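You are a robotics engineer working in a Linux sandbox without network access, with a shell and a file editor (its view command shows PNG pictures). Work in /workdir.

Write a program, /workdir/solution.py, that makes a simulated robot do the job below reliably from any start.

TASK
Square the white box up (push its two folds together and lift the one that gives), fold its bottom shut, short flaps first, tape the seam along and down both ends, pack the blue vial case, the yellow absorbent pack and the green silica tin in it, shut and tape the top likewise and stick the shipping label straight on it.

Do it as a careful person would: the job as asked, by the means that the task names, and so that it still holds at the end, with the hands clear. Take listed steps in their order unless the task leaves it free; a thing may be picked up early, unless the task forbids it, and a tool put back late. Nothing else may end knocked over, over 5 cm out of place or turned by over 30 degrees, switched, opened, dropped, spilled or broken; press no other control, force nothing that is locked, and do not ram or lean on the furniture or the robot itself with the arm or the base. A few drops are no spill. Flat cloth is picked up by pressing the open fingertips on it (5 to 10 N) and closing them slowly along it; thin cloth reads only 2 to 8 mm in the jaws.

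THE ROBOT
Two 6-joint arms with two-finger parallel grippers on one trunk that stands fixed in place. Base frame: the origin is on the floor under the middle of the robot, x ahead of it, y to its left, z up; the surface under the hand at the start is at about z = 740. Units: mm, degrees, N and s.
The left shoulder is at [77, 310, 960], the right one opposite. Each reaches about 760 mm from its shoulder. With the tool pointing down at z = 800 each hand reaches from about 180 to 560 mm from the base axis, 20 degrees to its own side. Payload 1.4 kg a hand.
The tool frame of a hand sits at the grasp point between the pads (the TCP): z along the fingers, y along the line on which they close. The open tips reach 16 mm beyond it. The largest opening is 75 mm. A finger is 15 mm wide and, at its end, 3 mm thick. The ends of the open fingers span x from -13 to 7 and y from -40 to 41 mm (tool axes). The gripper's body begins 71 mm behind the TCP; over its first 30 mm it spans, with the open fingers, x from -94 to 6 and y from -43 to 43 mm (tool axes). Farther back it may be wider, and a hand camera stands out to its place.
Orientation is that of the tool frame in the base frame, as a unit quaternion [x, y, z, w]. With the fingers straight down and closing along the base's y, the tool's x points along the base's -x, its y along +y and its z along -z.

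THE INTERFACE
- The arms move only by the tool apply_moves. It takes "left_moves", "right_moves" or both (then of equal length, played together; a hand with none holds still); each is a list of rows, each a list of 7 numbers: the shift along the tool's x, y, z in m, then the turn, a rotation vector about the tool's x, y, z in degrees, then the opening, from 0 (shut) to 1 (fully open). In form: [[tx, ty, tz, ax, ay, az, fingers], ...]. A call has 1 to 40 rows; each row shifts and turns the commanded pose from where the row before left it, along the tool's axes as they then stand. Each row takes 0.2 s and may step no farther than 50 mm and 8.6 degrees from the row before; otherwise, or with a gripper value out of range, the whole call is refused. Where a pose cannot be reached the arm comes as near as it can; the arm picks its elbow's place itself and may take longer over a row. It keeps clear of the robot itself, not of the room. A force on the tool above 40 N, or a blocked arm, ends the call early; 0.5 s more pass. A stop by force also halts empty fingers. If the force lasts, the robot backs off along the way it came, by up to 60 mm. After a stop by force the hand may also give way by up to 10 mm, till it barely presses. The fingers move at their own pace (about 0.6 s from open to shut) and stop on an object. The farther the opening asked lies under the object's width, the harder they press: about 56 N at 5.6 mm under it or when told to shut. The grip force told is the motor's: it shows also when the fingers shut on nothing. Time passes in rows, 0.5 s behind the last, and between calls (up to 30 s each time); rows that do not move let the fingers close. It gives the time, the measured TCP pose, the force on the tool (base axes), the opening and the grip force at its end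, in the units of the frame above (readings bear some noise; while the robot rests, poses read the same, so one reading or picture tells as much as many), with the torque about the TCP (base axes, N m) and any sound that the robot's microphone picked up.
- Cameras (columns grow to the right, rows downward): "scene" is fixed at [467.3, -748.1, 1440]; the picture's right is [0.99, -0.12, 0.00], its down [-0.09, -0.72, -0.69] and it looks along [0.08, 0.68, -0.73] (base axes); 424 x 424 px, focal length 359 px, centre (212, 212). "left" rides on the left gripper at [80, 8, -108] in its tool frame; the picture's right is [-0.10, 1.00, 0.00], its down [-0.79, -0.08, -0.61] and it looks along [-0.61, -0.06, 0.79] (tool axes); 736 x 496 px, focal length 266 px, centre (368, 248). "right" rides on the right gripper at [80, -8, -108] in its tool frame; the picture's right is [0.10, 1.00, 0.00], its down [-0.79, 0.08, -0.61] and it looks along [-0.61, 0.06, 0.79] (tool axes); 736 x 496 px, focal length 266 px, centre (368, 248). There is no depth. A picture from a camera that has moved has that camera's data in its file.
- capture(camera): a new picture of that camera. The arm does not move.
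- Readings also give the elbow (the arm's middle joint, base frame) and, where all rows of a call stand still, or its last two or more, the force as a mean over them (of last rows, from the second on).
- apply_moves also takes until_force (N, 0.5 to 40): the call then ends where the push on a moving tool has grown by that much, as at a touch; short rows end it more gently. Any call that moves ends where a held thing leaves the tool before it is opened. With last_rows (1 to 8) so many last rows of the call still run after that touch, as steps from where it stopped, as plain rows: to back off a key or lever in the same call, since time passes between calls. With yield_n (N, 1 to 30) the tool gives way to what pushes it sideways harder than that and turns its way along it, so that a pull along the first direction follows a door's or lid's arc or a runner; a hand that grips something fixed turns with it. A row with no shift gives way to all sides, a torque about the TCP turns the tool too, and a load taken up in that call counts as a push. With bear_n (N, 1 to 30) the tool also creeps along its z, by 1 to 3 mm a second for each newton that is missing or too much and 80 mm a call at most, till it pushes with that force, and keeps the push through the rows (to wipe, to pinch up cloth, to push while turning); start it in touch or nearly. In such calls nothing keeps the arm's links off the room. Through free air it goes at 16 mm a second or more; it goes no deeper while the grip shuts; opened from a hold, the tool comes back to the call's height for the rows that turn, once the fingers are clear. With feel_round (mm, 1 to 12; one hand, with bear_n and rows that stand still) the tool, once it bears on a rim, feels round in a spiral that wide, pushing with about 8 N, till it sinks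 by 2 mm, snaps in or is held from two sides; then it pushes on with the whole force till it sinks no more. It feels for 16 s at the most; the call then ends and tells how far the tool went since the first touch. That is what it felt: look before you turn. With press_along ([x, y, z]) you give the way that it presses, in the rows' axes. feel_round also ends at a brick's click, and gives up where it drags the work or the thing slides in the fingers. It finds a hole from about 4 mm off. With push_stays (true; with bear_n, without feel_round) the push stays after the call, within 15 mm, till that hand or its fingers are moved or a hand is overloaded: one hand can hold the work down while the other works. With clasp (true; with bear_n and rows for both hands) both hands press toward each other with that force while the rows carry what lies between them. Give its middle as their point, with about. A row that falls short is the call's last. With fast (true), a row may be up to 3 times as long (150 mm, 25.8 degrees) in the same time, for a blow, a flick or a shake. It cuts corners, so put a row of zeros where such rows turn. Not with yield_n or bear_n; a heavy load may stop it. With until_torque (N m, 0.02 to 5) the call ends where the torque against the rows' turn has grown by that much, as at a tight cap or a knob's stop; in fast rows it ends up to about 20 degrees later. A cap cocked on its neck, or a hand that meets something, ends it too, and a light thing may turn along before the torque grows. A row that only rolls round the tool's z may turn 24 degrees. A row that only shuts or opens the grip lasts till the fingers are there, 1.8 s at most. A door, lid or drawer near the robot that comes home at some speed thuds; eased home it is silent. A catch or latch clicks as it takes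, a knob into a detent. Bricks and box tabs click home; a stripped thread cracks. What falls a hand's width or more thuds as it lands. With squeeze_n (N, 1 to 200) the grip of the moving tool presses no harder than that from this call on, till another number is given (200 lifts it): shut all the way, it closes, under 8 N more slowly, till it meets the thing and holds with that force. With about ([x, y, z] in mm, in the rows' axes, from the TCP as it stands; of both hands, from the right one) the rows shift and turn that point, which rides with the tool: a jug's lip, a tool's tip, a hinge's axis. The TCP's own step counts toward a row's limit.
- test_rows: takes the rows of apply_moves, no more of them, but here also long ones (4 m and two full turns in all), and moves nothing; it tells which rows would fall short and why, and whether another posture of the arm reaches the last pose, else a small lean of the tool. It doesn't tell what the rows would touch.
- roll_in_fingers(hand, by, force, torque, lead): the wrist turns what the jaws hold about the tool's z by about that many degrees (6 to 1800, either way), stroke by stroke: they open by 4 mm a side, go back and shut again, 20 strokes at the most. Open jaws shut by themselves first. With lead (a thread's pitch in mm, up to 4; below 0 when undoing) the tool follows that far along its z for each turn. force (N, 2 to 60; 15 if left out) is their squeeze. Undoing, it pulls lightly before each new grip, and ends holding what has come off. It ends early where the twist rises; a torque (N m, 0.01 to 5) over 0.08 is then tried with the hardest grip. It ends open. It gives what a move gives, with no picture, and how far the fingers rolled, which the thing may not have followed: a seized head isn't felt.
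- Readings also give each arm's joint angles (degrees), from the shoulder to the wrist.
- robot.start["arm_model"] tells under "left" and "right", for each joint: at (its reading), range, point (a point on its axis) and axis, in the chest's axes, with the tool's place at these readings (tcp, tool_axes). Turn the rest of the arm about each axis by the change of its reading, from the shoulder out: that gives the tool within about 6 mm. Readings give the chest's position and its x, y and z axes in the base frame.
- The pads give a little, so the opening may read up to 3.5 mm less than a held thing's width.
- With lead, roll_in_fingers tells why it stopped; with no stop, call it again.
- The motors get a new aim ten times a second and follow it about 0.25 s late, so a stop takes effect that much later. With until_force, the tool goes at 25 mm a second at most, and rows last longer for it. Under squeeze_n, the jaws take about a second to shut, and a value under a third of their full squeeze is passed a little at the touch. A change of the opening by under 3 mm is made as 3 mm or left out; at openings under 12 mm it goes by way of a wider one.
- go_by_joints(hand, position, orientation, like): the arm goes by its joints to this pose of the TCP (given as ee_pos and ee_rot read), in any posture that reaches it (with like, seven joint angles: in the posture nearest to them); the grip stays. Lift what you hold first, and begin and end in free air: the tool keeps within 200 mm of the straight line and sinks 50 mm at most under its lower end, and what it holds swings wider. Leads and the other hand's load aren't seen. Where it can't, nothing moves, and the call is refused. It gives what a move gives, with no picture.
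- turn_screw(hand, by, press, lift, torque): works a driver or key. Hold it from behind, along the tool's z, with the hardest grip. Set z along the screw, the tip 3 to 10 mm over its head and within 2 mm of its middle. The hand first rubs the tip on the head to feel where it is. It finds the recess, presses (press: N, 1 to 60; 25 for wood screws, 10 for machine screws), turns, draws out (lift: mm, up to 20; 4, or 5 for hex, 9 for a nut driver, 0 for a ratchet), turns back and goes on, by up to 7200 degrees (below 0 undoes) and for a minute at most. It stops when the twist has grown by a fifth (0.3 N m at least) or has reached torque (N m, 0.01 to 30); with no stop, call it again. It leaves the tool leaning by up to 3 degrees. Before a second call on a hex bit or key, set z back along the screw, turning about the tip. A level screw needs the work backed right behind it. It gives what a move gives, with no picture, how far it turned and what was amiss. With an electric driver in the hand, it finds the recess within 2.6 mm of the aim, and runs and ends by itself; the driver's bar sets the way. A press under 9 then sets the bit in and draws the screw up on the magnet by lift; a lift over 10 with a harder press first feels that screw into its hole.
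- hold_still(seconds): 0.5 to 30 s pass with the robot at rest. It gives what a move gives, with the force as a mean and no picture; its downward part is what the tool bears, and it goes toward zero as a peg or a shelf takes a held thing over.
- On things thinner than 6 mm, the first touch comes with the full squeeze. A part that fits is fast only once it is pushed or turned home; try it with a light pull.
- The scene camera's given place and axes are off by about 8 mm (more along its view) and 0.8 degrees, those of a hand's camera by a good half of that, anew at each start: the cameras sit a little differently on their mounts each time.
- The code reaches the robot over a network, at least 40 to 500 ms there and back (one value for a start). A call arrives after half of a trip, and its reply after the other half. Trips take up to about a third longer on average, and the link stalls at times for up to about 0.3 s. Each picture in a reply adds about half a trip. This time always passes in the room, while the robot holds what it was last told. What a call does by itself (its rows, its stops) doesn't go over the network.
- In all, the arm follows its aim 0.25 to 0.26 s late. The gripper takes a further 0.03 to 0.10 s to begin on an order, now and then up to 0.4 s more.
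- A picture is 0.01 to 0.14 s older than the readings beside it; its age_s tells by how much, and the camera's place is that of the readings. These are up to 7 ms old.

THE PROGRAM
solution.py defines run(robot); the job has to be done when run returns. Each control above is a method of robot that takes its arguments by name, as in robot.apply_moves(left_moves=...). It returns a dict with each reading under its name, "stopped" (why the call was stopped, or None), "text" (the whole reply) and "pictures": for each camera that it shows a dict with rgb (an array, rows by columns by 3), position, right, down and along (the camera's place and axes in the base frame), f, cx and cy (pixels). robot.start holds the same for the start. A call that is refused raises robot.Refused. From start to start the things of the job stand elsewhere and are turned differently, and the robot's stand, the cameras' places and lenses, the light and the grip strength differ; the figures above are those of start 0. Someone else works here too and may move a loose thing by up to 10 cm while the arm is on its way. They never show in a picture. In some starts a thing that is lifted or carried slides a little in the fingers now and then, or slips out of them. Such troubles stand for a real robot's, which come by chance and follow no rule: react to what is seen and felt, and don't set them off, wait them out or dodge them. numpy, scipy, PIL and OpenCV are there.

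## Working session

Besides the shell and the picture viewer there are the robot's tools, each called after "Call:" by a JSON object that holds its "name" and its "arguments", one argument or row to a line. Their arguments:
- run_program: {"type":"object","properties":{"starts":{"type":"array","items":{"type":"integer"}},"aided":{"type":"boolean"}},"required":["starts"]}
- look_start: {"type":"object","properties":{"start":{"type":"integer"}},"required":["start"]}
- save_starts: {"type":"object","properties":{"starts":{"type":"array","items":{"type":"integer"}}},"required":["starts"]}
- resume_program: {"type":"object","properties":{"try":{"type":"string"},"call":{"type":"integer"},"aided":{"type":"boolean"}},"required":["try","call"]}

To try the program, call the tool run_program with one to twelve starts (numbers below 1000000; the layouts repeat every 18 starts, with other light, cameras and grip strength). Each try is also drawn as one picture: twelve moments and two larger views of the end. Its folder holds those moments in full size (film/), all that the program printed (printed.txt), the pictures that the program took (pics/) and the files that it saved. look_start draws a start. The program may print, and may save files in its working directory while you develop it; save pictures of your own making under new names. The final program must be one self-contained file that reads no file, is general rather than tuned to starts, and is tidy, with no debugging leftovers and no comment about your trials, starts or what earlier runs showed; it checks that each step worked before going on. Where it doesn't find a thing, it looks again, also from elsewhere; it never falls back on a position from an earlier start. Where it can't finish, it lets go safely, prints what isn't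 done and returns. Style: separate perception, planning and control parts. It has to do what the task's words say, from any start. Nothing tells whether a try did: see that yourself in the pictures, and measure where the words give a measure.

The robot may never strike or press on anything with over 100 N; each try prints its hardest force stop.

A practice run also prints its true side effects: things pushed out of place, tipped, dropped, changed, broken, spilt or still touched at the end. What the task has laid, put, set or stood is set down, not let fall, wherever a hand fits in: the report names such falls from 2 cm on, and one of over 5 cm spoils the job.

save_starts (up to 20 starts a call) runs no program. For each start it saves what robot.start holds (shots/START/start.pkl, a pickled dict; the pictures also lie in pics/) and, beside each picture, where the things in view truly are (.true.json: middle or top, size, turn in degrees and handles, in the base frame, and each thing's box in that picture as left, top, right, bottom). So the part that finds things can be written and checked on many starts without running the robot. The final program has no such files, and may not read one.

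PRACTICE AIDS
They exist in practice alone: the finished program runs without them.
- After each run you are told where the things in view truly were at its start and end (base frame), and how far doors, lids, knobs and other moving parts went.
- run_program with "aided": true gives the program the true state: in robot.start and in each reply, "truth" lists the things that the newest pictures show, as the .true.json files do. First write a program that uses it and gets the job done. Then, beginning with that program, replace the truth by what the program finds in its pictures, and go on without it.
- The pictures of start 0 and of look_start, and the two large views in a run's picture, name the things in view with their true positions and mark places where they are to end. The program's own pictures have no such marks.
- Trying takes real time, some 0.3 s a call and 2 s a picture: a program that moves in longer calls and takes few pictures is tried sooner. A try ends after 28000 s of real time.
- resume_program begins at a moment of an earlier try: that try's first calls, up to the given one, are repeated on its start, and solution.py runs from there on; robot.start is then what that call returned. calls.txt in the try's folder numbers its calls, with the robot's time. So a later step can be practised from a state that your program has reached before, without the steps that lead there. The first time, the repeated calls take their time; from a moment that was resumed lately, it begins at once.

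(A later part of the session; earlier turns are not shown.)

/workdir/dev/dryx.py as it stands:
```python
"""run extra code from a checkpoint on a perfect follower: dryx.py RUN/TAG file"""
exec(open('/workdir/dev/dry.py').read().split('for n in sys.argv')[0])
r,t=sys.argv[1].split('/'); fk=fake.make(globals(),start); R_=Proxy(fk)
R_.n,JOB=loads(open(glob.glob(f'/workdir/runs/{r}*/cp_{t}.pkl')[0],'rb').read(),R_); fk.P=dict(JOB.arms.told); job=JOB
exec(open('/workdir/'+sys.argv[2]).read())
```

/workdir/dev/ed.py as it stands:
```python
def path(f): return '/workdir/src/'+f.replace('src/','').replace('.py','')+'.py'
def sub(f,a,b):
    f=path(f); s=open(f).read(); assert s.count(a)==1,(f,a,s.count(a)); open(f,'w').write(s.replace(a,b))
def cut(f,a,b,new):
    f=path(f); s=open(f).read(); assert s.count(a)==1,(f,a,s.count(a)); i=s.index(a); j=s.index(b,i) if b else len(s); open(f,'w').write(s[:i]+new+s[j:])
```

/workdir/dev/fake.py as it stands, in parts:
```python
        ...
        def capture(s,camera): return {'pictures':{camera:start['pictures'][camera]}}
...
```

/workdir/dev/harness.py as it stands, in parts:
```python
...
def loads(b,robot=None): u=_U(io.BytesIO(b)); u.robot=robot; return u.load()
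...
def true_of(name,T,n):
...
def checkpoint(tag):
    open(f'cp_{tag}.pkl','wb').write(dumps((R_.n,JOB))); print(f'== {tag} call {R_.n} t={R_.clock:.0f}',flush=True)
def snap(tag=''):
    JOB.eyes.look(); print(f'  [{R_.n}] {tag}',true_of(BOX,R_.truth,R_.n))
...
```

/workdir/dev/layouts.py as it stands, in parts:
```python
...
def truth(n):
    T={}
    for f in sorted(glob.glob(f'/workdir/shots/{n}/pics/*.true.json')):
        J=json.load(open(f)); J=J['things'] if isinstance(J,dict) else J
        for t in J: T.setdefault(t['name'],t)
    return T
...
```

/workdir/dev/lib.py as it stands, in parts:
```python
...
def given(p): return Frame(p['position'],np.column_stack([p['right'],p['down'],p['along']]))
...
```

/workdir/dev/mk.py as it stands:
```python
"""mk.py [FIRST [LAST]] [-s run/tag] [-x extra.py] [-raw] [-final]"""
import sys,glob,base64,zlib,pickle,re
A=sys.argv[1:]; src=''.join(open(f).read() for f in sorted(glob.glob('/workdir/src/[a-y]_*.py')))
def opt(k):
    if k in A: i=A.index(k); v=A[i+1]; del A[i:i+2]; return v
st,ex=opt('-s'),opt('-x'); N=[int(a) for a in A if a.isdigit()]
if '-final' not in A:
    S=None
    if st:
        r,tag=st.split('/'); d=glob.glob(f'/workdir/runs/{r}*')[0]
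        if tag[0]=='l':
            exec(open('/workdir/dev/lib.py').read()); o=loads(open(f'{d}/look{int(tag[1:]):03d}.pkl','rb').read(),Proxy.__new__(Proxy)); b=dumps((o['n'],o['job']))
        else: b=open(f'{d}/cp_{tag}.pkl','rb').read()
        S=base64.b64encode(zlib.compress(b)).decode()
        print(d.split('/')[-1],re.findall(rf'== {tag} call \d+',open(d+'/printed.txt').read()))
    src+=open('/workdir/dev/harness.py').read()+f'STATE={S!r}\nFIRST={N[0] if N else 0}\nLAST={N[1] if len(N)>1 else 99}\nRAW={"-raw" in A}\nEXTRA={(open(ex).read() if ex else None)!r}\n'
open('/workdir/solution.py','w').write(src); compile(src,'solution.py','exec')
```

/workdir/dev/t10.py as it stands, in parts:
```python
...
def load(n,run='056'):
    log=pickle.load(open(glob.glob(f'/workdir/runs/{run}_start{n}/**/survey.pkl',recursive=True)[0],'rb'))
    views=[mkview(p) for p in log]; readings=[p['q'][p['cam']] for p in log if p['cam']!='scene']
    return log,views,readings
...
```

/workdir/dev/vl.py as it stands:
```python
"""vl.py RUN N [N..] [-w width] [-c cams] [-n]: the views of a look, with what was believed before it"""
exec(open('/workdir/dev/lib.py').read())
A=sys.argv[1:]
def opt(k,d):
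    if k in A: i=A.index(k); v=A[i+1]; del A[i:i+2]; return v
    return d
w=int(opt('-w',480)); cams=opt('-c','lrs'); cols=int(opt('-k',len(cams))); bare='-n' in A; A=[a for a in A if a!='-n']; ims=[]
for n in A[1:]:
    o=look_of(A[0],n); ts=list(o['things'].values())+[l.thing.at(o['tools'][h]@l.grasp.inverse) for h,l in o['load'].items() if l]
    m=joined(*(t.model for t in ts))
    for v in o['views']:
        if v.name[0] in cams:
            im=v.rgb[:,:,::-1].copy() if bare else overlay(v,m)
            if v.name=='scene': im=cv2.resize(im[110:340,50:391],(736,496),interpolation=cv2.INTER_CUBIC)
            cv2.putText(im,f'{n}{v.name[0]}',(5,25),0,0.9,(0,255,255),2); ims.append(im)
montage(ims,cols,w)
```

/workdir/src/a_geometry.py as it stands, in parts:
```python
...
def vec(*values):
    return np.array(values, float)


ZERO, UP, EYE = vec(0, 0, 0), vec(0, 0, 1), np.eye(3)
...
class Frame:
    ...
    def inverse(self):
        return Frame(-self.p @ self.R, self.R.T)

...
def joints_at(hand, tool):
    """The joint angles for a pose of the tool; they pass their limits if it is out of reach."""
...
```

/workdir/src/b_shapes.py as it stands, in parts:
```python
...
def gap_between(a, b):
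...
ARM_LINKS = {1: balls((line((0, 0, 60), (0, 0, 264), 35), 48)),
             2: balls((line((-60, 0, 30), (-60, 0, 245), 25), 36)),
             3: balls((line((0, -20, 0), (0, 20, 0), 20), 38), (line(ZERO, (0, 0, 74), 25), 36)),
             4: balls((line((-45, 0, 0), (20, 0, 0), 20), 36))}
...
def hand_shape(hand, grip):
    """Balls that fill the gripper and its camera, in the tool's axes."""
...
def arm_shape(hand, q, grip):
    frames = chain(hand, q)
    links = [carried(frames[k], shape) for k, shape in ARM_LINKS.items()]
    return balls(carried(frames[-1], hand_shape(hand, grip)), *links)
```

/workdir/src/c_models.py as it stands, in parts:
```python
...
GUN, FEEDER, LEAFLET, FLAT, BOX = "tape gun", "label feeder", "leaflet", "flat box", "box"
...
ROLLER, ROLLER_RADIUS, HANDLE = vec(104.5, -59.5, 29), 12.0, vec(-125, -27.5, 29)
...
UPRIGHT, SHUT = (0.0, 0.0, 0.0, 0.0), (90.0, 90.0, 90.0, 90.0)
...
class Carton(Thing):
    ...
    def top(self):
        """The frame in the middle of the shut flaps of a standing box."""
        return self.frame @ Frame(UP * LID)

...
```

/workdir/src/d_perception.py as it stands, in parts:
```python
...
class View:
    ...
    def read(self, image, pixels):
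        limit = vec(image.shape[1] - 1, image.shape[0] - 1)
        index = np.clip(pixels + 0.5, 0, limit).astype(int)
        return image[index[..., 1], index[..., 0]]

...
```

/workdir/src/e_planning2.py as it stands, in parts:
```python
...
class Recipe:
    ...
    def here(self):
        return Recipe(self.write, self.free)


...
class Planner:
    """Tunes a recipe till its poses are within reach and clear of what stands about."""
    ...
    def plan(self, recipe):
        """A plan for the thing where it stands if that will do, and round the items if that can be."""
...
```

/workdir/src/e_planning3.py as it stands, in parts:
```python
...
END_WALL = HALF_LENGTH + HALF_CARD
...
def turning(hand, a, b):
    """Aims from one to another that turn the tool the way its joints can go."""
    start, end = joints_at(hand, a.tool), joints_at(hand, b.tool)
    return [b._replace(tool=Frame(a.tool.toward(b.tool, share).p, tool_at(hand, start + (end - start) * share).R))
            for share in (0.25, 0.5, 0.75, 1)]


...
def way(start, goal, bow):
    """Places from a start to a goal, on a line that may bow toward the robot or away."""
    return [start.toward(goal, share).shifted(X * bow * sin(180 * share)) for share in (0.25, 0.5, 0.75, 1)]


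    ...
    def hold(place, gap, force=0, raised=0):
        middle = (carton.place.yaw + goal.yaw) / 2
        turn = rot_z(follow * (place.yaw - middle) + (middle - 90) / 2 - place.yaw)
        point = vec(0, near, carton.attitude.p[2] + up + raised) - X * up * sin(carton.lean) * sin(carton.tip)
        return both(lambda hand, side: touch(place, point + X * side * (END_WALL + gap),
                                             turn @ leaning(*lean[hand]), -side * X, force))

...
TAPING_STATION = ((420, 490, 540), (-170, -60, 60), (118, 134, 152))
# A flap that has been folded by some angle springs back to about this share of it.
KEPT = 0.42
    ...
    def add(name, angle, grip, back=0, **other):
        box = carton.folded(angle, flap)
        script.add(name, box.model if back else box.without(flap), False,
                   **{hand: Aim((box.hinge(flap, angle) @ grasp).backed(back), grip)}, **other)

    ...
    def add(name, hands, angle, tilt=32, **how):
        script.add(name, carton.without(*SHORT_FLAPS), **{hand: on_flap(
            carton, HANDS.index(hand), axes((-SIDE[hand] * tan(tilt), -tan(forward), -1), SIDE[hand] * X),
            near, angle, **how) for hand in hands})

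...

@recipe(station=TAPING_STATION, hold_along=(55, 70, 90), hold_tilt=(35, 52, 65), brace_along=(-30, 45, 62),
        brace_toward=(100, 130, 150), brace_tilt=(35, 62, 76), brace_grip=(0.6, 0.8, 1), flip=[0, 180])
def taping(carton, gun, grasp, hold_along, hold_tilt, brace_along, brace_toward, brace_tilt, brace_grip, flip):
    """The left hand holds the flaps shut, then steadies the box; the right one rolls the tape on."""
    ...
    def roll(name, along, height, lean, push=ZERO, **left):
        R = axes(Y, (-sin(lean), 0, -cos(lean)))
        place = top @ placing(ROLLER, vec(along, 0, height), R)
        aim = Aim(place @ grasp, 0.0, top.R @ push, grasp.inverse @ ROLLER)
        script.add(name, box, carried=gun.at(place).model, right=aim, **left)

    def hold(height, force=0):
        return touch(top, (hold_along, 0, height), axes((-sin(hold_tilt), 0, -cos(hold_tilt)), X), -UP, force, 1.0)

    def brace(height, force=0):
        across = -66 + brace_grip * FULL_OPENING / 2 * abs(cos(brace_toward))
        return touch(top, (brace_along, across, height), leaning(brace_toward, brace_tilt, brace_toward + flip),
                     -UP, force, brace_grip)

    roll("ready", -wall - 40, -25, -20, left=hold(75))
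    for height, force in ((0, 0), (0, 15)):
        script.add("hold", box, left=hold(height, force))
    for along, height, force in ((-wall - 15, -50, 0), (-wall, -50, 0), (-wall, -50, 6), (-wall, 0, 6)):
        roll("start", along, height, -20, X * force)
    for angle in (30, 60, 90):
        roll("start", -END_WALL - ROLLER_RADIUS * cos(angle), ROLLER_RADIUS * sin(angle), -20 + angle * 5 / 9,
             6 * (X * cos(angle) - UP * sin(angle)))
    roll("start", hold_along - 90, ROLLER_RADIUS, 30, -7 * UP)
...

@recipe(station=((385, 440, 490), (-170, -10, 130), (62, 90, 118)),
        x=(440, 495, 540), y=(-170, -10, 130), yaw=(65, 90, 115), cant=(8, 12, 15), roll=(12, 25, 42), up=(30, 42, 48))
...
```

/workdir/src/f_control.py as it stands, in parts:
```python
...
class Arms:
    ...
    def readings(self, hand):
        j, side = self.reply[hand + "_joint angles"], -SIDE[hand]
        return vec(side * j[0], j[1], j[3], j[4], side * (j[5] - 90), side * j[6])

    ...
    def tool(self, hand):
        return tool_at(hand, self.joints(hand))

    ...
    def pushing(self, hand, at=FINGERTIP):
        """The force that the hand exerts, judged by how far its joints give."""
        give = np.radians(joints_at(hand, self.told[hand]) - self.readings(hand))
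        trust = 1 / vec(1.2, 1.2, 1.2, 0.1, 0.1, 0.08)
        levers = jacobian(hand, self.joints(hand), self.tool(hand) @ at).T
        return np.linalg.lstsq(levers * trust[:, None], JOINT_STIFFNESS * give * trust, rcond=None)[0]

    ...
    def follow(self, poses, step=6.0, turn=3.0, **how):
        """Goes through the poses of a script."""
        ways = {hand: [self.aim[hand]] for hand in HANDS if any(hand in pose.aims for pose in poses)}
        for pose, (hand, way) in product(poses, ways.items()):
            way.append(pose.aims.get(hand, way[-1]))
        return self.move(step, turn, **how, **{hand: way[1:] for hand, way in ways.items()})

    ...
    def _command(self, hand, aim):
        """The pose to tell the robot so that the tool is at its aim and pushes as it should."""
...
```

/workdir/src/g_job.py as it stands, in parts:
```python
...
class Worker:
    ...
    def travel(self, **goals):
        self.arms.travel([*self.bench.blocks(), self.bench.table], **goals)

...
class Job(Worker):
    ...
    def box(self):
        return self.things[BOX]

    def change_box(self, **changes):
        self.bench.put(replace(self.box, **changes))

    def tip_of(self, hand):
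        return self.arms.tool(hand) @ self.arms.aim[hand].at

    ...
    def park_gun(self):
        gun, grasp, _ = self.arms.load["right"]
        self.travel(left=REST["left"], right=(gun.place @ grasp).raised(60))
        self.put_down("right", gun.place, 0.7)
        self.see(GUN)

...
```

```bash
cd /workdir && export OMP_NUM_THREADS=1 && cat > dev/t.py <<'EOF'
from ed import *
sub('e_planning3','hold_along=(55, 70, 90), hold_tilt=(35, 52, 65)','hold_along=(50, 68, 85), hold_tilt=(22, 32, 38)')
cut('e_planning3','''    roll("ready", -wall - 40''','@recipe(station=((385','''    # The arm is so soft at the roller that it is led clear past each corner before it presses the other way.
    on_top, pause = ROLLER_RADIUS, hold_along - 90
    roll("ready", -wall - 40, -25, -20, left=hold(75))
    for height, force in ((45, 0), (0, 12), (0, 26)):
        script.add("hold", box, left=hold(height, force))
    for along, height, force in ((-wall - 15, -TAPE_END, 0), (-wall, -TAPE_END, 0), (-wall, -TAPE_END, 5), (-wall, -14, 5)):
        roll("wall", along, height, -20, X * force)
    roll("start", -wall, on_top + 10, -20, 3 * X)
    roll("start", 8 - END_WALL, on_top + 10, -15)
    roll("start", 8 - END_WALL, on_top, -15, -6 * UP)
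    roll("start", pause, on_top, 25, -6 * UP)
    for aim in (hold(0), hold(35), *turning("left", hold(35), brace(35)), brace(0), brace(0, 28)):
        roll("brace", pause, on_top, 25, -6 * UP, left=aim)
    for along, lean, force in ((40, 30, 6), (80, 38, 6), (END_WALL - 6, 50, 5), (END_WALL + 6, 55, 2), (wall + 8, 60, 0)):
        roll("finish", along, on_top, lean, -force * UP)
    roll("finish", wall + 8, -8, 60)
    for height in (-8, -TAPE_END):
        roll("finish", wall, height, 60, -5 * X)
    roll("cut", wall, -TAPE_END, 30, -4 * X)
    roll("leave", wall + 20, -TAPE_END, 30)
    roll("leave", wall + 20, 45, 30, left=brace(0))
    script.add("leave", box, left=brace(35))
    return script


''')
sub('e_planning3','''# A flap that has been''','''TAPE_END = 54.0
# A flap that has been''')
EOF
PYTHONPATH=dev python dev/t.py; cat > dev/x1.py <<'EOF'
job=JOB
gun, grasp, _ = job.arms.load["right"]
recipe = taping.given(grasp=grasp).here()
recipe = recipe.given(**Planner(job.bench, job.box, gun).plan(recipe).values); print(recipe.write.keywords)
job.travel(**recipe(job.box, gun)["ready"][0].aims)
script = recipe(job.box, gun)
def rep(tag):
    R_.capture(camera='scene'); top=job.box.top; a=job.arms.aim['right']; t=job.arms.tool('right'); g=R_.truth.get('red tape gun',{'centre':(0,0,0)})
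    est=(t@grasp.inverse)@vec(-37.5,-8.5,29)
    print(tag,'aim',(top.inverse@(a.tool@a.at)).round(),'is',(top.inverse@(t@a.at)).round(),'push',(top.R.T@job.arms.pushing('right',a.at)).round(),'gunerr',(top.R.T@(vec(*g['centre'])-est)).round(),'L',(top.inverse@job.tip_of('left')).round(),true_of(BOX,R_.truth,R_.n)[:18])
job.arms.follow(script['hold'],5); rep('hold')
for name in ('wall','start','brace','finish','cut','leave'):
    for k,p in enumerate([[p] for p in script[name]] if name in ('start','finish') else [script[name]]):
        job.arms.follow(p,8 if name in ('brace','leave') else 4); rep(f'{name}{k}')
    checkpoint(name)
job.change_box(flaps=SHUT)
snap()
job.park_gun()
EOF
python dev/dryx.py 075/d dev/x1.py 2>&1 | head -3;  python dev/mk.py 4 4 -s 075/d -x dev/x1.py
```

```text
 FAIL taping (497,-90,133) arms@brace13=8 held@brace13=6 trunk/0@finish24=4
Traceback (most recent call last):
  File "/workdir/dev/dryx.py", line 5, in <module>
075_start4 ['== d call 231']
```

```bash
cd /workdir && export OMP_NUM_THREADS=1 && cat > dev/t.py <<'EOF'
from ed import *
sub('e_planning3','on_top, pause = ROLLER_RADIUS, hold_along - 90','on_top, pause = ROLLER_RADIUS, -25')
sub('e_planning3','roll("start", pause, on_top, 25,','roll("start", pause, on_top, 0,')
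sub('e_planning3','roll("brace", pause, on_top, 25,','roll("brace", pause, on_top, 0,')
sub('e_planning3','((40, 30, 6), (80, 38, 6)','((40, 20, 6), (80, 35, 6)')
EOF
PYTHONPATH=dev python dev/t.py; python dev/dryx.py 075/d dev/x1.py 2>&1 | head -2;  python dev/mk.py 4 4 -s 075/d -x dev/x1.py
```

```text
 taping  w3.9 2s  trunk/0@finish24=4
{'grasp': <__main__.Frame object at 0x7f55793e7830>, 'hold_along': np.float64(68.0), 'hold_tilt': np.float64(32.0), 'brace_along': np.float64(45.33825971585553), 'brace_toward': np.float64(132.05354249774444), 'brace_tilt': np.float64(76.0), 'brace_grip': np.float64(0.6), 'flip': 0}
075_start4 ['== d call 231']
```

Call:
{"name": "resume_program", "arguments": {
  "try": "075_start4",
  "call": 231,
  "aided": true
}}

```text
start 4: the program ran to its end; ended at 568 s after 42 calls; force stops 1, the hardest at 40 N; side effects: parcel gun is still touched; picture: runs/079_start4/film.png
truly, at the start (base frame, mm): white box middle [495.0, -25.0, 742.0], turned -90.0 degrees; blue vial case middle [490.0, 277.0, 759.0], turned 91.0 degrees; white box inside top [450.0, -25.0, 818.0], turned -90.0 degrees; yellow absorbent pack middle [490.0, 149.0, 755.0], turned -100.0 degrees; green silica tin middle [400.0, -365.0, 758.0], turned -90.0 degrees; shipping label middle [615.0, 240.0, 815.0], turned -90.0 degrees; white box back bottom flap middle [406.0, -175.0, 751.0], turned to 0.0 degrees (shut 90.0, open 0.0); white box right bottom flap middle [410.0, -210.0, 744.0], turned to -0.0 degrees (shut 90.0, open 0.0); white box front bottom flap middle [406.0, -25.0, 742.0], turned to 0.0 degrees (shut 90.0, open 0.0); white box left bottom flap middle [410.0, 10.0, 748.0], turned to 0.0 degrees (shut 90.0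, open 0.0); white box back wall middle [495.0, -175.0, 751.0], turned to 178.0 degrees (shut 90.0, open 0.0); white box left wall middle [495.0, 10.0, 748.0], turned to 2.0 degrees (shut 90.0, open 0.0); white box right wall middle [495.0, -210.0, 744.0], turned to 2.0 degrees (shut 90.0, open 0.0); label feeder middle [641.0, 240.0, 777.0], turned -90.0 degrees; white box left top flap middle [580.0, 10.0, 748.0], turned to 0.0 degrees (shut 90.0, open 0.0); white box back top flap middle [584.0, -175.0, 751.0], turned to 0.0 degrees (shut 90.0, open 0.0)
truly, at the end (base frame, mm): white box middle [429.0, -144.0, 866.0], turned -54.0 degrees; blue vial case middle [440.0, 450.0, 759.0], turned 92.0 degrees; white box inside top [492.0, -99.0, 911.0], turned -54.0 degrees; yellow absorbent pack middle [382.0, 564.0, 755.0], turned -84.0 degrees; green silica tin middle [400.0, -365.0, 758.0], turned -90.0 degrees; shipping label middle [615.0, 240.0, 815.0], turned -90.0 degrees; red tape gun middle [519.0, -442.0, 773.0], turned 60.0 degrees; white box left wall middle [428.0, -10.0, 866.0], turned to 88.0 degrees (shut 90.0, open 0.0); white box right top flap middle [558.0, -192.0, 781.0], turned to -0.0 degrees (shut 90.0, open 0.0); white box right wall middle [558.0, -192.0, 866.0], turned to 88.0 degrees (shut 90.0, open 0.0); white box left top flap middle [428.0, -10.0, 781.0], turned to 0.0 degrees (shut 90.0, open 0.0); white box front top flap middle [428.0, -145.0, 778.0], turned to -2.4 degrees (shut 90.0, open 0.0); white box right bottom flap middle [537.0, -160.0, 913.0], turned to 90.2 degrees (shut 90.0, open 0.0); white box back bottom flap middle [526.0, -81.0, 917.0], turned to 90.3 degrees (shut 90.0, open 0.0); white box front bottom flap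 middle [460.0, -122.0, 917.0], turned to 90.3 degrees (shut 90.0, open 0.0); white box back wall middle [557.0, -58.0, 866.0], turned to 92.0 degrees (shut 90.0, open 0.0)
truly, parts that move: white box back bottom flap turns from 90 (shut) to 0 (open) degrees: 0 at the start, 0 to 90.3 on the way, 90.3 at the end; white box right bottom flap turns from 90 (shut) to 0 (open) degrees: -0 at the start, -0 to 90.2 on the way, 90.2 at the end; white box front bottom flap turns from 90 (shut) to 0 (open) degrees: 0 at the start, 0 to 90.3 on the way, 90.3 at the end; white box left bottom flap turns from 90 (shut) to 0 (open) degrees: 0 at the start, 0 to 90.1 on the way, 90.1 at the end; white box back wall turns from 90 (shut) to 0 (open) degrees: 178 at the start, 92 to 178 on the way, 92 at the end; white box left wall turns from 90 (shut) to 0 (open) degrees: 2 at the start, 2 to 88 on the way, 88 at the end; white box right wall turns from 90 (shut) to 0 (open) degrees: 2 at the start, 2 to 88 on the way, 88 at the end; white box left top flap turns from 90 (shut) to 0 (open) degrees: 0 at the start, 0 to 0 on the way, 0 at the end
50.  -8.] (492,-96,131) z866
== brace call 247 t=512
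  [248] heard rip, rip, rip stopped None
finish0 aim [40.  0. 12.] is [38. -4. 17.] push [-0. -1. -3.] gunerr [ 0.  7. -6.] L [ 48. -49.  -9.] (492,-96,131) z866
  [250] heard rip, rip stopped None
finish1 aim [80.  0. 12.] is [77.  1. 17.] push [-1. -4. -5.] gunerr [ 0.  8. -7.] L [ 48. -49.  -9.] (492,-96,131) z866
  [252] heard rip, rip stopped None
finish2 aim [108.   0.  12.] is [104.   3.  17.] push [ 2. -1. -0.] gunerr [-2.  8. -8.] L [ 48. -49.  -9.] (492,-96,131) z866
  [254] TEXT right hand out of reach, approached as far as the arm can: row 5 (row 5: the arm would meet the other arm; short by 3.0 mm and 1.0 degrees)
finish3 aim [120.   0.  12.] is [112.   3.  18.] push [ 8.  5. 10.] gunerr [-3.  8. -9.] L [ 48. -49.  -9.] (492,-96,131) z866
  [256] TEXT right hand out of reach, approached as far as the arm can: row 1 (row 1: the arm would meet the other arm; short by 3.0 mm and 1.0 degrees)
finish4 aim [134.   0.  12.] is [112.   3.  18.] push [19. 15. 27.] gunerr [-3.  8. -9.] L [ 48. -49.  -9.] (492,-96,131) z866
finish5 aim [134.   0.  -8.] is [108.  -2.  16.] push [20. 16. 22.] gunerr [-2.  8. -8.] L [ 48. -49.  -9.] (492,-96,131) z866
  [260] heard rip stopped None
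finish6 aim [126.   0.  -8.] is [84. 14. 16.] push [26. 18. 27.] gunerr [ 0.  9. -7.] L [ 48. -49.  -9.] (492,-96,131) z866
finish7 aim [126.   0. -54.] is [72. 13.  5.] push [32. 19. 17.] gunerr [-4. 11. -3.] L [ 48. -49.  -9.] (492,-96,131) z866
== finish call 263 t=540
  [264] heard rip stopped None
cut0 aim [126.   0. -54.] is [ 48. -29.   7.] push [22. 36. 26.] gunerr [-4. 11. -1.] L [ 48. -49. -10.] (512,-78,131) z864
== cut call 265 t=546
  [266] heard rip stopped None
leave0 aim [146.   0.  45.] is [83.  3. 52.] push [10. 19. 28.] gunerr [-3.  1. -8.] L [ 51. -53.  20.] (500,-89,131) z866
== leave call 267 t=551
  [270]  (500,-89,131) z866 tip180 wall88 lb90 fb90 bb90 rb90 bt7
  [272] heard snap stopped None
  [273] heard None stopped stopped in row 10 (right hand): the force on the tool passed its limit at 40 N (the readings are from after the stop); the commanded pose is now the measured one
  [273] TEXT stops so far: 1, the hardest at 40 N
ERR Trouble('a move was stopped: stopped in row 10 (right hand): the force on the tool passed its limit at 40 N (the readings are from after the stop); the commanded pose is now the measured one') ['<module>:18', 'park_gun:2260', 'put_down:2087', 'move:1871']
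== err call 273 t=568
```

```bash
cd /workdir && export OMP_NUM_THREADS=1 && head -22 runs/079_start4/printed.txt | cut -c1-200; cat > dev/t.py <<'EOF'
exec(open('/workdir/dev/lib.py').read())
n,job=loads(open('runs/079_start4/cp_brace.pkl','rb').read()); A=job.arms
gun,grasp,_=A.load['right']
s=taping(job.box,gun,grasp=grasp,hold_along=68,hold_tilt=32,brace_along=45.3,brace_toward=132,brace_tilt=76,brace_grip=0.6,flip=0)
ql=joints_at('left',A.told['left']); L=arm_shape('left',ql,0.6); Lm=arm_shape('left',A.readings('left'),0.6)
nh=len(hand_shape('left',0.6).radii)
for p in s['finish']+s['cut']+s['leave'][:2]:
    a=p.aims['right']; q=joints_at('right',A._command('right',a)); R=arm_shape('right',q,0.28)
    d=cdist(L.centres,R.centres)-L.radii[:,None]-R.radii; i,j=np.unravel_index(d.argmin(),d.shape)
    print(round(d.min()),'meas',round(gap_between(Lm,R)),'plan',round(gap_between(arm_shape('left',joints_at('left',A.aim['left'].tool),0.6),arm_shape('right',joints_at('right',a.tool),0))),i-nh,j-nh,L.centres[i].round(),L.radii[i],R.centres[j].round(),R.radii[j],q.round())
print([len(v.radii) for v in ARM_LINKS.values()])
EOF
python dev/t.py; python dev/vl.py 079 270 -n -w 700 -k 2
```

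```text
 taping  w3.9 1s  trunk/0@finish24=4
{'grasp': <<run_path>.Frame object at 0x7f683f284170>, 'hold_along': np.float64(68.0), 'hold_tilt': np.float64(32.0), 'brace_along': np.float64(45.33825971585553), 'brace_toward': np.float64(132.05354
hold aim [-260.  -22.  139.] is [-259.  -22.  139.] push [ 0. -0.  4.] gunerr [ 1. 11. -7.] L [71.  2. -7.] (492,-96,131) z866
  [235] heard rip, rip stopped None
wall0 aim [-126.    0.  -14.] is [-123.    1.  -14.] push [ 3. -0.  6.] gunerr [-3. 11. -6.] L [71.  2. -8.] (492,-96,131) z866
== wall call 236 t=486
  [237] heard rip stopped None
start0 aim [-126.    0.   22.] is [-97.   6.  31.] push [-2.  2.  5.] gunerr [-1. 10. -5.] L [71.  2. -8.] (492,-96,131) z866
start1 aim [-106.    0.   22.] is [-102.    1.   23.] push [-1. -1.  4.] gunerr [-0. 10. -7.] L [71.  2. -8.] (492,-96,131) z866
start2 aim [-106.    0.   12.] is [-103.   -0.   15.] push [-1. -1. -2.] gunerr [ 1. 10. -5.] L [71.  2. -7.] (492,-96,131) z866
  [243] heard rip, rip, rip, rip stopped None
start3 aim [-25.   0.  12.] is [-30.  -5.  16.] push [-0. -0. -3.] gunerr [ 1.  9. -5.] L [71.  2. -8.] (492,-96,131) z866
== start call 244 t=500
brace0 aim [-25.   0.  12.] is [-29.  -5.  16.] push [-0.  0. -2.] gunerr [ 0.  8. -5.] L [ 47. -50.  -8.] (492,-96,131) z866
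== brace call 247 t=512
  [248] heard rip, rip, rip stopped None
finish0 aim [40.  0. 12.] is [38. -4. 17.] push [-0. -1. -3.] gunerr [ 0.  7. -6.] L [ 48. -49.  -9.] (492,-96,131) z866
  [250] heard rip, rip stopped None
finish1 aim [80.  0. 12.] is [77.  1. 17.] push [-1. -4. -5.] gunerr [ 0.  8. -7.] L [ 48. -49.  -9.] (492,-96,131) z866
  [252] heard rip, rip stopped None
finish2 aim [108.   0.  12.] is [104.   3.  17.] push [ 2. -1. -0.] gunerr [-2.  8. -8.] L [ 48. -49.  -9.] (492,-96,131) z866
  [254] TEXT right hand out of reach, approached as far as the arm can: row 5 (row 5: the arm would meet the other arm; short by 3.0 mm and 1.0 degrees)
121 meas 84 plan 95 17 -269 [ 461.  131. 1038.] 38.0 [ 456.  -12. 1107.] 0.0 [ 35.  -4. 110.   1.  -2. -24.]
73 meas 65 plan 78 17 -269 [ 461.  131. 1038.] 38.0 [ 398.   54. 1089.] 0.0 [ 54.  -2. 114.  -6.  19. -33.]
51 meas 53 plan 58 12 -186 [ 398.  175. 1099.] 36.0 [ 364.   97. 1083.] 0.0 [ 68.   6. 116. -19.  36. -45.]
38 meas 42 plan 44 5 -194 [ 231.  237. 1123.] 48.0 [ 229.  156. 1094.] 0.0 [ 72.  10. 115. -24.  41. -52.]
26 meas 30 plan 30 4 -194 [ 209.  245. 1099.] 48.0 [ 212.  175. 1073.] 0.0 [ 75.  14. 114. -29.  46. -58.]
33 meas 36 plan 37 5 -116 [ 231.  237. 1123.] 48.0 [ 226.  160. 1096.] 0.0 [ 75.  16. 117. -33.  46. -58.]
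44 meas 47 plan 43 6 -108 [ 254.  229. 1147.] 48.0 [ 245.  144. 1113.] 0.0 [ 74.  16. 118. -32.  48. -62.]
62 meas 66 plan 64 5 -108 [ 231.  237. 1123.] 48.0 [ 245.  144. 1067.] 0.0 [ 74.  22. 122. -42.  48. -62.]
58 meas 52 plan 68 17 -269 [ 461.  131. 1038.] 38.0 [ 392.   64. 1051.] 0.0 [ 58.   2. 122. -21.  26. -34.]
57 meas 55 plan 70 13 -269 [ 415.  169. 1084.] 36.0 [ 371.   93. 1054.] 0.0 [ 61.   3. 121. -21.  26. -29.]
61 meas 58 plan 67 11 -269 [ 381.  182. 1114.] 36.0 [ 371.   93. 1153.] 0.0 [ 61.  -0. 101.   1.  26. -29.]
[7, 10, 8, 5]
```

View /workdir/runs/079_start4/film.png

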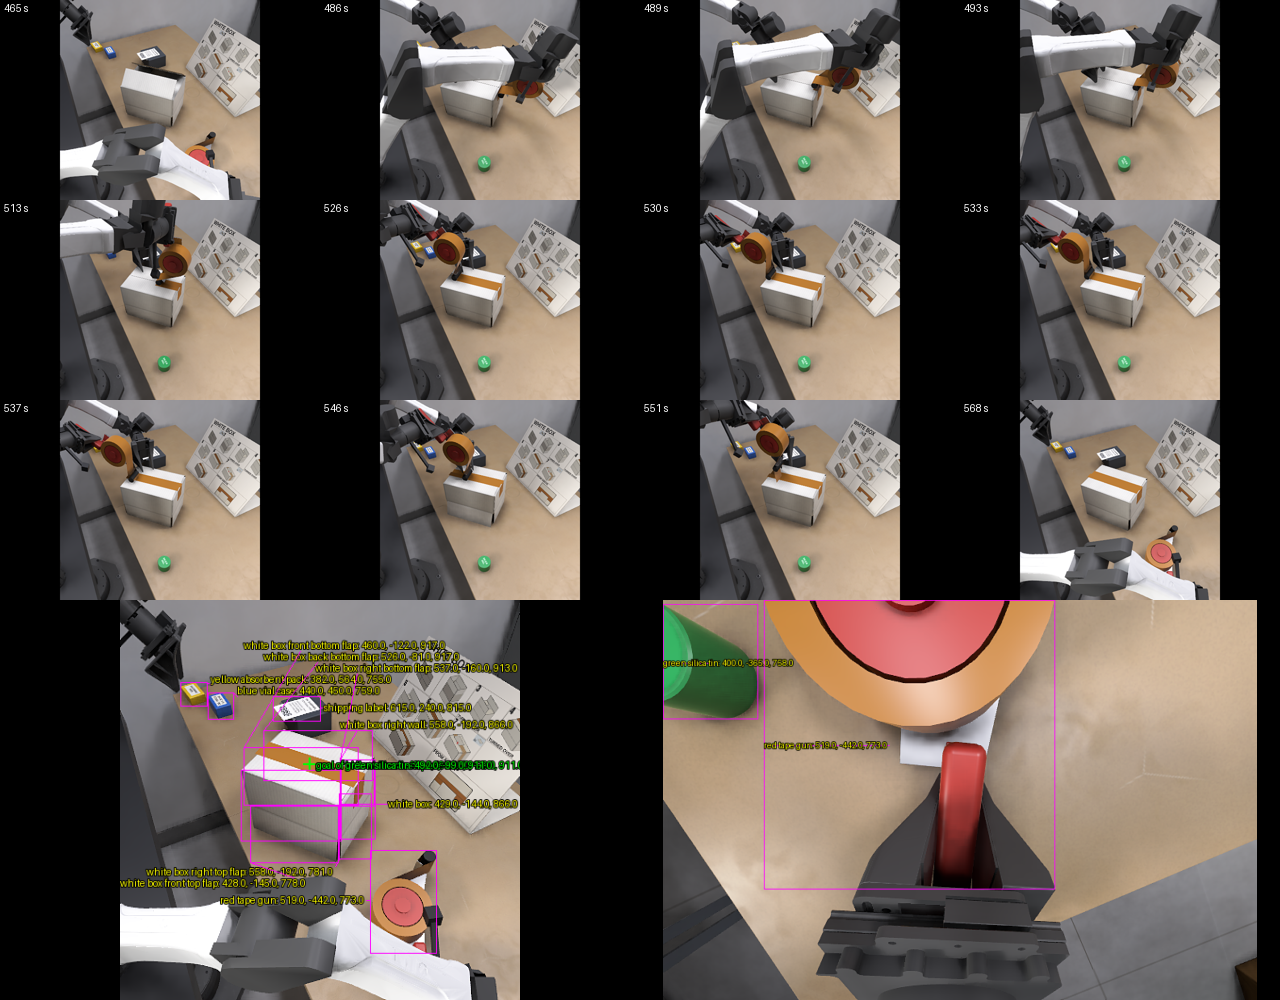

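```bash
cd /workdir && wc -l src/*.py dev/*.py && cat dev/x1.py && cat src/f_control.py
```

```text
   203 src/a_geometry.py
    78 src/b_shapes.py
   208 src/c_models.py
   556 src/d_perception.py
   104 src/e_planning.py
   228 src/e_planning2.py
   410 src/e_planning3.py
   191 src/f_control.py
   318 src/g_job.py
    59 dev/boxlib.py
    47 dev/cal_test.py
    31 dev/calba.py
    20 dev/calba2.py
    32 dev/calba3.py
    49 dev/calfit.py
    11 dev/cam.py
    18 dev/camerr.py
    17 dev/collect.py
     7 dev/crop.py
    31 dev/dry.py
     8 dev/drystubs.py
     5 dev/dryx.py
    20 dev/e1.py
    33 dev/e10.py
    17 dev/e11.py
    18 dev/e2.py
    15 dev/e3.py
    23 dev/e4.py
    36 dev/e5.py
    29 dev/e6.py
    37 dev/e7.py
    12 dev/e8.py
     9 dev/e9.py
     5 dev/ed.py
    27 dev/fake.py
    19 dev/fitkin.py
    38 dev/geo.py
    26 dev/gunlib.py
    14 dev/gunortho.py
   117 dev/harness.py
    52 dev/kin.py
    28 dev/layouts.py
    38 dev/lib.py
   113 dev/lib0.py
    17 dev/m.py
    17 dev/mk.py
    11 dev/ortho.py
    34 dev/pick_poses.py
    12 dev/rel.py
    25 dev/search1.py
    14 dev/search2.py
    32 dev/search3.py
    13 dev/stiff.py
    11 dev/t.py
    20 dev/t1.py
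    16 dev/t10.py
     8 dev/t11.py
    11 dev/t12.py
    16 dev/t13.py
    53 dev/t14.py
    16 dev/t15.py
    13 dev/t16.py
    22 dev/t2.py
    13 dev/t3.py
     6 dev/t4.py
    36 dev/t5.py
    17 dev/t6.py
    10 dev/t7.py
    25 dev/t8.py
    14 dev/t9.py
    23 dev/top.py
    11 dev/two.py
    16 dev/view.py
    16 dev/vl.py
     1 dev/x0.py
    18 dev/x1.py
  3924 total
job=JOB
gun, grasp, _ = job.arms.load["right"]
recipe = taping.given(grasp=grasp).here()
recipe = recipe.given(**Planner(job.bench, job.box, gun).plan(recipe).values); print(recipe.write.keywords)
job.travel(**recipe(job.box, gun)["ready"][0].aims)
script = recipe(job.box, gun)
def rep(tag):
    R_.capture(camera='scene'); top=job.box.top; a=job.arms.aim['right']; t=job.arms.tool('right'); g=R_.truth.get('red tape gun',{'centre':(0,0,0)})
    est=(t@grasp.inverse)@vec(-37.5,-8.5,29)
    print(tag,'aim',(top.inverse@(a.tool@a.at)).round(),'is',(top.inverse@(t@a.at)).round(),'push',(top.R.T@job.arms.pushing('right',a.at)).round(),'gunerr',(top.R.T@(vec(*g['centre'])-est)).round(),'L',(top.inverse@job.tip_of('left')).round(),true_of(BOX,R_.truth,R_.n)[:18])
job.arms.follow(script['hold'],5); rep('hold')
for name in ('wall','start','brace','finish','cut','leave'):
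    for k,p in enumerate([[p] for p in script[name]] if name in ('start','finish') else [script[name]]):
        job.arms.follow(p,8 if name in ('brace','leave') else 4); rep(f'{name}{k}')
    checkpoint(name)
job.change_box(flaps=SHUT)
snap()
job.park_gun()


# ======================================================================================
# Control
# ======================================================================================

# What a hand carries: the thing as it lay, the tool's frame in that of the thing, and its weight.
Load = namedtuple("Load", "thing grasp weight")


class Arms:
    """Moves both arms by true poses of their tools, allowing for their soft, offset joints."""

    def __init__(self, robot):
        self.robot, self.reply = robot, robot.start
        self.offsets = {hand: np.zeros(6) for hand in HANDS}
        self.load = dict.fromkeys(HANDS)
        self.aim = {hand: Aim(self.tool(hand), 1.0) for hand in HANDS}
        self.told = {hand: tool_at(hand, self.readings(hand)) for hand in HANDS}
        self.heard = ""

    # --- readings ---

    def readings(self, hand):
        j, side = self.reply[hand + "_joint angles"], -SIDE[hand]
        return vec(side * j[0], j[1], j[3], j[4], side * (j[5] - 90), side * j[6])

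    def joints(self, hand):
        return self.readings(hand) + self.offsets[hand]

    def tool(self, hand):
        return tool_at(hand, self.joints(hand))

    def width(self, hand):
        return self.reply[hand + "_grip_width"]

    def pushing(self, hand, at=FINGERTIP):
        """The force that the hand exerts, judged by how far its joints give."""
        give = np.radians(joints_at(hand, self.told[hand]) - self.readings(hand))
        trust = 1 / vec(1.2, 1.2, 1.2, 0.1, 0.1, 0.08)
        levers = jacobian(hand, self.joints(hand), self.tool(hand) @ at).T
        return np.linalg.lstsq(levers * trust[:, None], JOINT_STIFFNESS * give * trust, rcond=None)[0]

    def shape(self, hand, q=None, grip=None):
        q = self.joints(hand) if q is None else q
        shape = arm_shape(hand, q, self.width(hand) / FULL_OPENING if grip is None else grip)
        if self.load[hand]:
            thing, grasp, _ = self.load[hand]
            shape = balls(shape, carried(tool_at(hand, q) @ grasp.inverse, bulk(thing.form)))
        return shape

    def recalibrate(self, offsets):
        self.offsets = offsets
        for hand in HANDS:
            q = joints_at(hand, self.told[hand]) + offsets[hand]
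            self.aim[hand] = Aim(tool_at(hand, q), self.aim[hand].grip)

    def anchor(self, hand):
        """Makes the robot's own idea of the commanded pose the same as the one kept here."""
        told = self.told[hand]
        self._take(self.robot.go_by_joints(
            hand=hand, position=told.p.tolist(), like=list(self.reply[hand + "_joint angles"]),
            orientation=Rotation.from_matrix(told.R).as_quat().tolist()))

    # --- moves ---

    def move(self, step=30.0, turn=6.0, squeeze=None, touch=None, **ways):
        """Leads each named hand straight through its aims, in step with the other one.

        With touch, the move ends at a push of that many newtons; the result tells whether it did.
        """
        ways = {hand: [as_aim(aim) for aim in (way if isinstance(way, list) else [way])]
                for hand, way in ways.items()}
        tracks = {hand: [self.aim[hand]] for hand in ways}
        for k in range(max(map(len, ways.values()))):
            legs = {hand: (tracks[hand][-1], way[min(k, len(way) - 1)]) for hand, way in ways.items()}
            count = max(rows_needed(a, b, step, turn) for a, b in legs.values())
            for hand, (a, b) in legs.items():
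                tracks[hand] += [between(a, b, (i + 1) / count) for i in range(count)]
        options = {"squeeze_n": squeeze, "until_force": touch}
        stopped = self._play({hand: track[1:] for hand, track in tracks.items()},
                             {name: value for name, value in options.items() if value})
        if stopped and not touch:
            raise Trouble("a move was stopped: " + stopped)
        return bool(stopped)

    def follow(self, poses, step=6.0, turn=3.0, **how):
        """Goes through the poses of a script."""
        ways = {hand: [self.aim[hand]] for hand in HANDS if any(hand in pose.aims for pose in poses)}
        for pose, (hand, way) in product(poses, ways.items()):
            way.append(pose.aims.get(hand, way[-1]))
        return self.move(step, turn, **how, **{hand: way[1:] for hand, way in ways.items()})

    def grip(self, squeeze=200, **grips):
        self.move(squeeze=squeeze, **{hand: [self.aim[hand]._replace(grip=grip)] * 2
                                      for hand, grip in grips.items()})

    def travel(self, blocks, **goals):
        """Takes each named hand to its aim through free air."""
        goals = {hand: as_aim(goal) for hand, goal in goals.items()}
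        goals = {hand: between(self.aim[hand], goal, 1.0) for hand, goal in goals.items()}
        routes = self._routes(blocks, goals)
        for stage in [routes] if self._fit_together(routes, goals) else [[r] for r in routes]:
            count = max(len(way) for _, way in stage)
            self.move(step=45, turn=7.5, **{
                hand: [Aim(tool_at(hand, way[min(k, len(way) - 1)]), goals[hand].grip)
                       for k in range(count)] for hand, way in stage})

    def _routes(self, blocks, goals):
        """The ways of the hands, in an order in which they can be gone one after the other."""
        failure = None
        for order in (list(goals), list(goals)[::-1])[:len(goals)]:
            at, routes = {hand: joints_at(hand, self.aim[hand].tool) for hand in HANDS}, []
            try:
                for hand in order:
                    goal, other = joints_at(hand, goals[hand].tool), OTHER[hand]
                    if joint_margin(goal) < 0:
                        raise Trouble(f"the {hand} hand cannot reach its goal")
                    grip = goals[hand].grip
                    route = Route(hand, lambda q: self.shape(hand, q, grip), blocks,
                                  self.shape(other, at[other]), at[hand], goal)
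                    if route.ends[1][1] < -3:
                        raise Trouble(f"the {hand} hand has no room at its goal")
                    way = route.find()
                    routes.append((hand, np.vstack([joint_line(a, b, 6) for a, b in zip(way, way[1:])])))
                    at[hand] = goal
                return routes
            except Trouble as trouble:
                failure = trouble
        raise failure

    def _fit_together(self, routes, goals):
        if len(routes) < 2:
            return True
        apart = [gap_between(*(self.shape(hand, way[min(k, len(way) - 1)], goals[hand].grip)
                               for hand, way in routes))
                 for k in range(max(len(way) for _, way in routes))]
        return min(apart) >= min(2 * TRAVEL_GAP, apart[0], apart[-1])

    def _command(self, hand, aim):
        """The pose to tell the robot so that the tool is at its aim and pushes as it should."""
        q = joints_at(hand, aim.tool)
        torque = jacobian(hand, q, aim.tool @ aim.at).T @ aim.push
        if self.load[hand]:
            _, grasp, weight = self.load[hand]
            torque += jacobian(hand, q, (aim.tool @ grasp.inverse).p)[2] * weight
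        q = q - self.offsets[hand] + np.degrees(torque / JOINT_STIFFNESS)
        if joint_margin(q) < 0:
            raise Trouble(f"the {hand} hand cannot reach {aim.tool.p.round()}")
        return tool_at(hand, q)

    def _play(self, tracks, options):
        commands = {hand: [self.told[hand]] + [self._command(hand, aim) for aim in track]
                    for hand, track in tracks.items()}
        count = len(next(iter(tracks.values())))
        for first in range(0, count, 40):
            part = range(first, min(first + 40, count))
            rows = {hand + "_moves": [row(*commands[hand][k:k + 2], tracks[hand][k].grip) for k in part]
                    for hand in tracks}
            self._take(self.robot.apply_moves(**rows, **options))
            for hand in tracks:
                self.aim[hand], self.told[hand] = tracks[hand][part[-1]], commands[hand][part[-1] + 1]
                if self.reply["stopped"]:
                    self.aim[hand] = Aim(self.tool(hand), self.aim[hand].grip)
                    self.told[hand] = tool_at(hand, self.readings(hand))
            if self.reply["stopped"]:
                break
        return self.reply["stopped"]

    def _take(self, reply):
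        self.reply = reply
        self.heard += str(reply.get("heard") or "")


def as_aim(goal):
    return goal if isinstance(goal, Aim) else Aim(goal)


def rows_needed(a, b, step, turn):
    distance, angle = a.tool.apart(b.tool)
    return int(max(1, np.ceil(max(distance / step, angle / turn, np.linalg.norm(b.push - a.push) / 3))))


def between(a, b, share):
    return Aim(a.tool.toward(b.tool, share), a.grip if b.grip is None else b.grip,
               a.push + (b.push - a.push) * share, a.at + (b.at - a.at) * share)


def row(before, after, grip):
    change = before.inverse @ after
    return [*(change.p / 1000).tolist(), *turn_of(change.R).tolist(), float(grip)]
```

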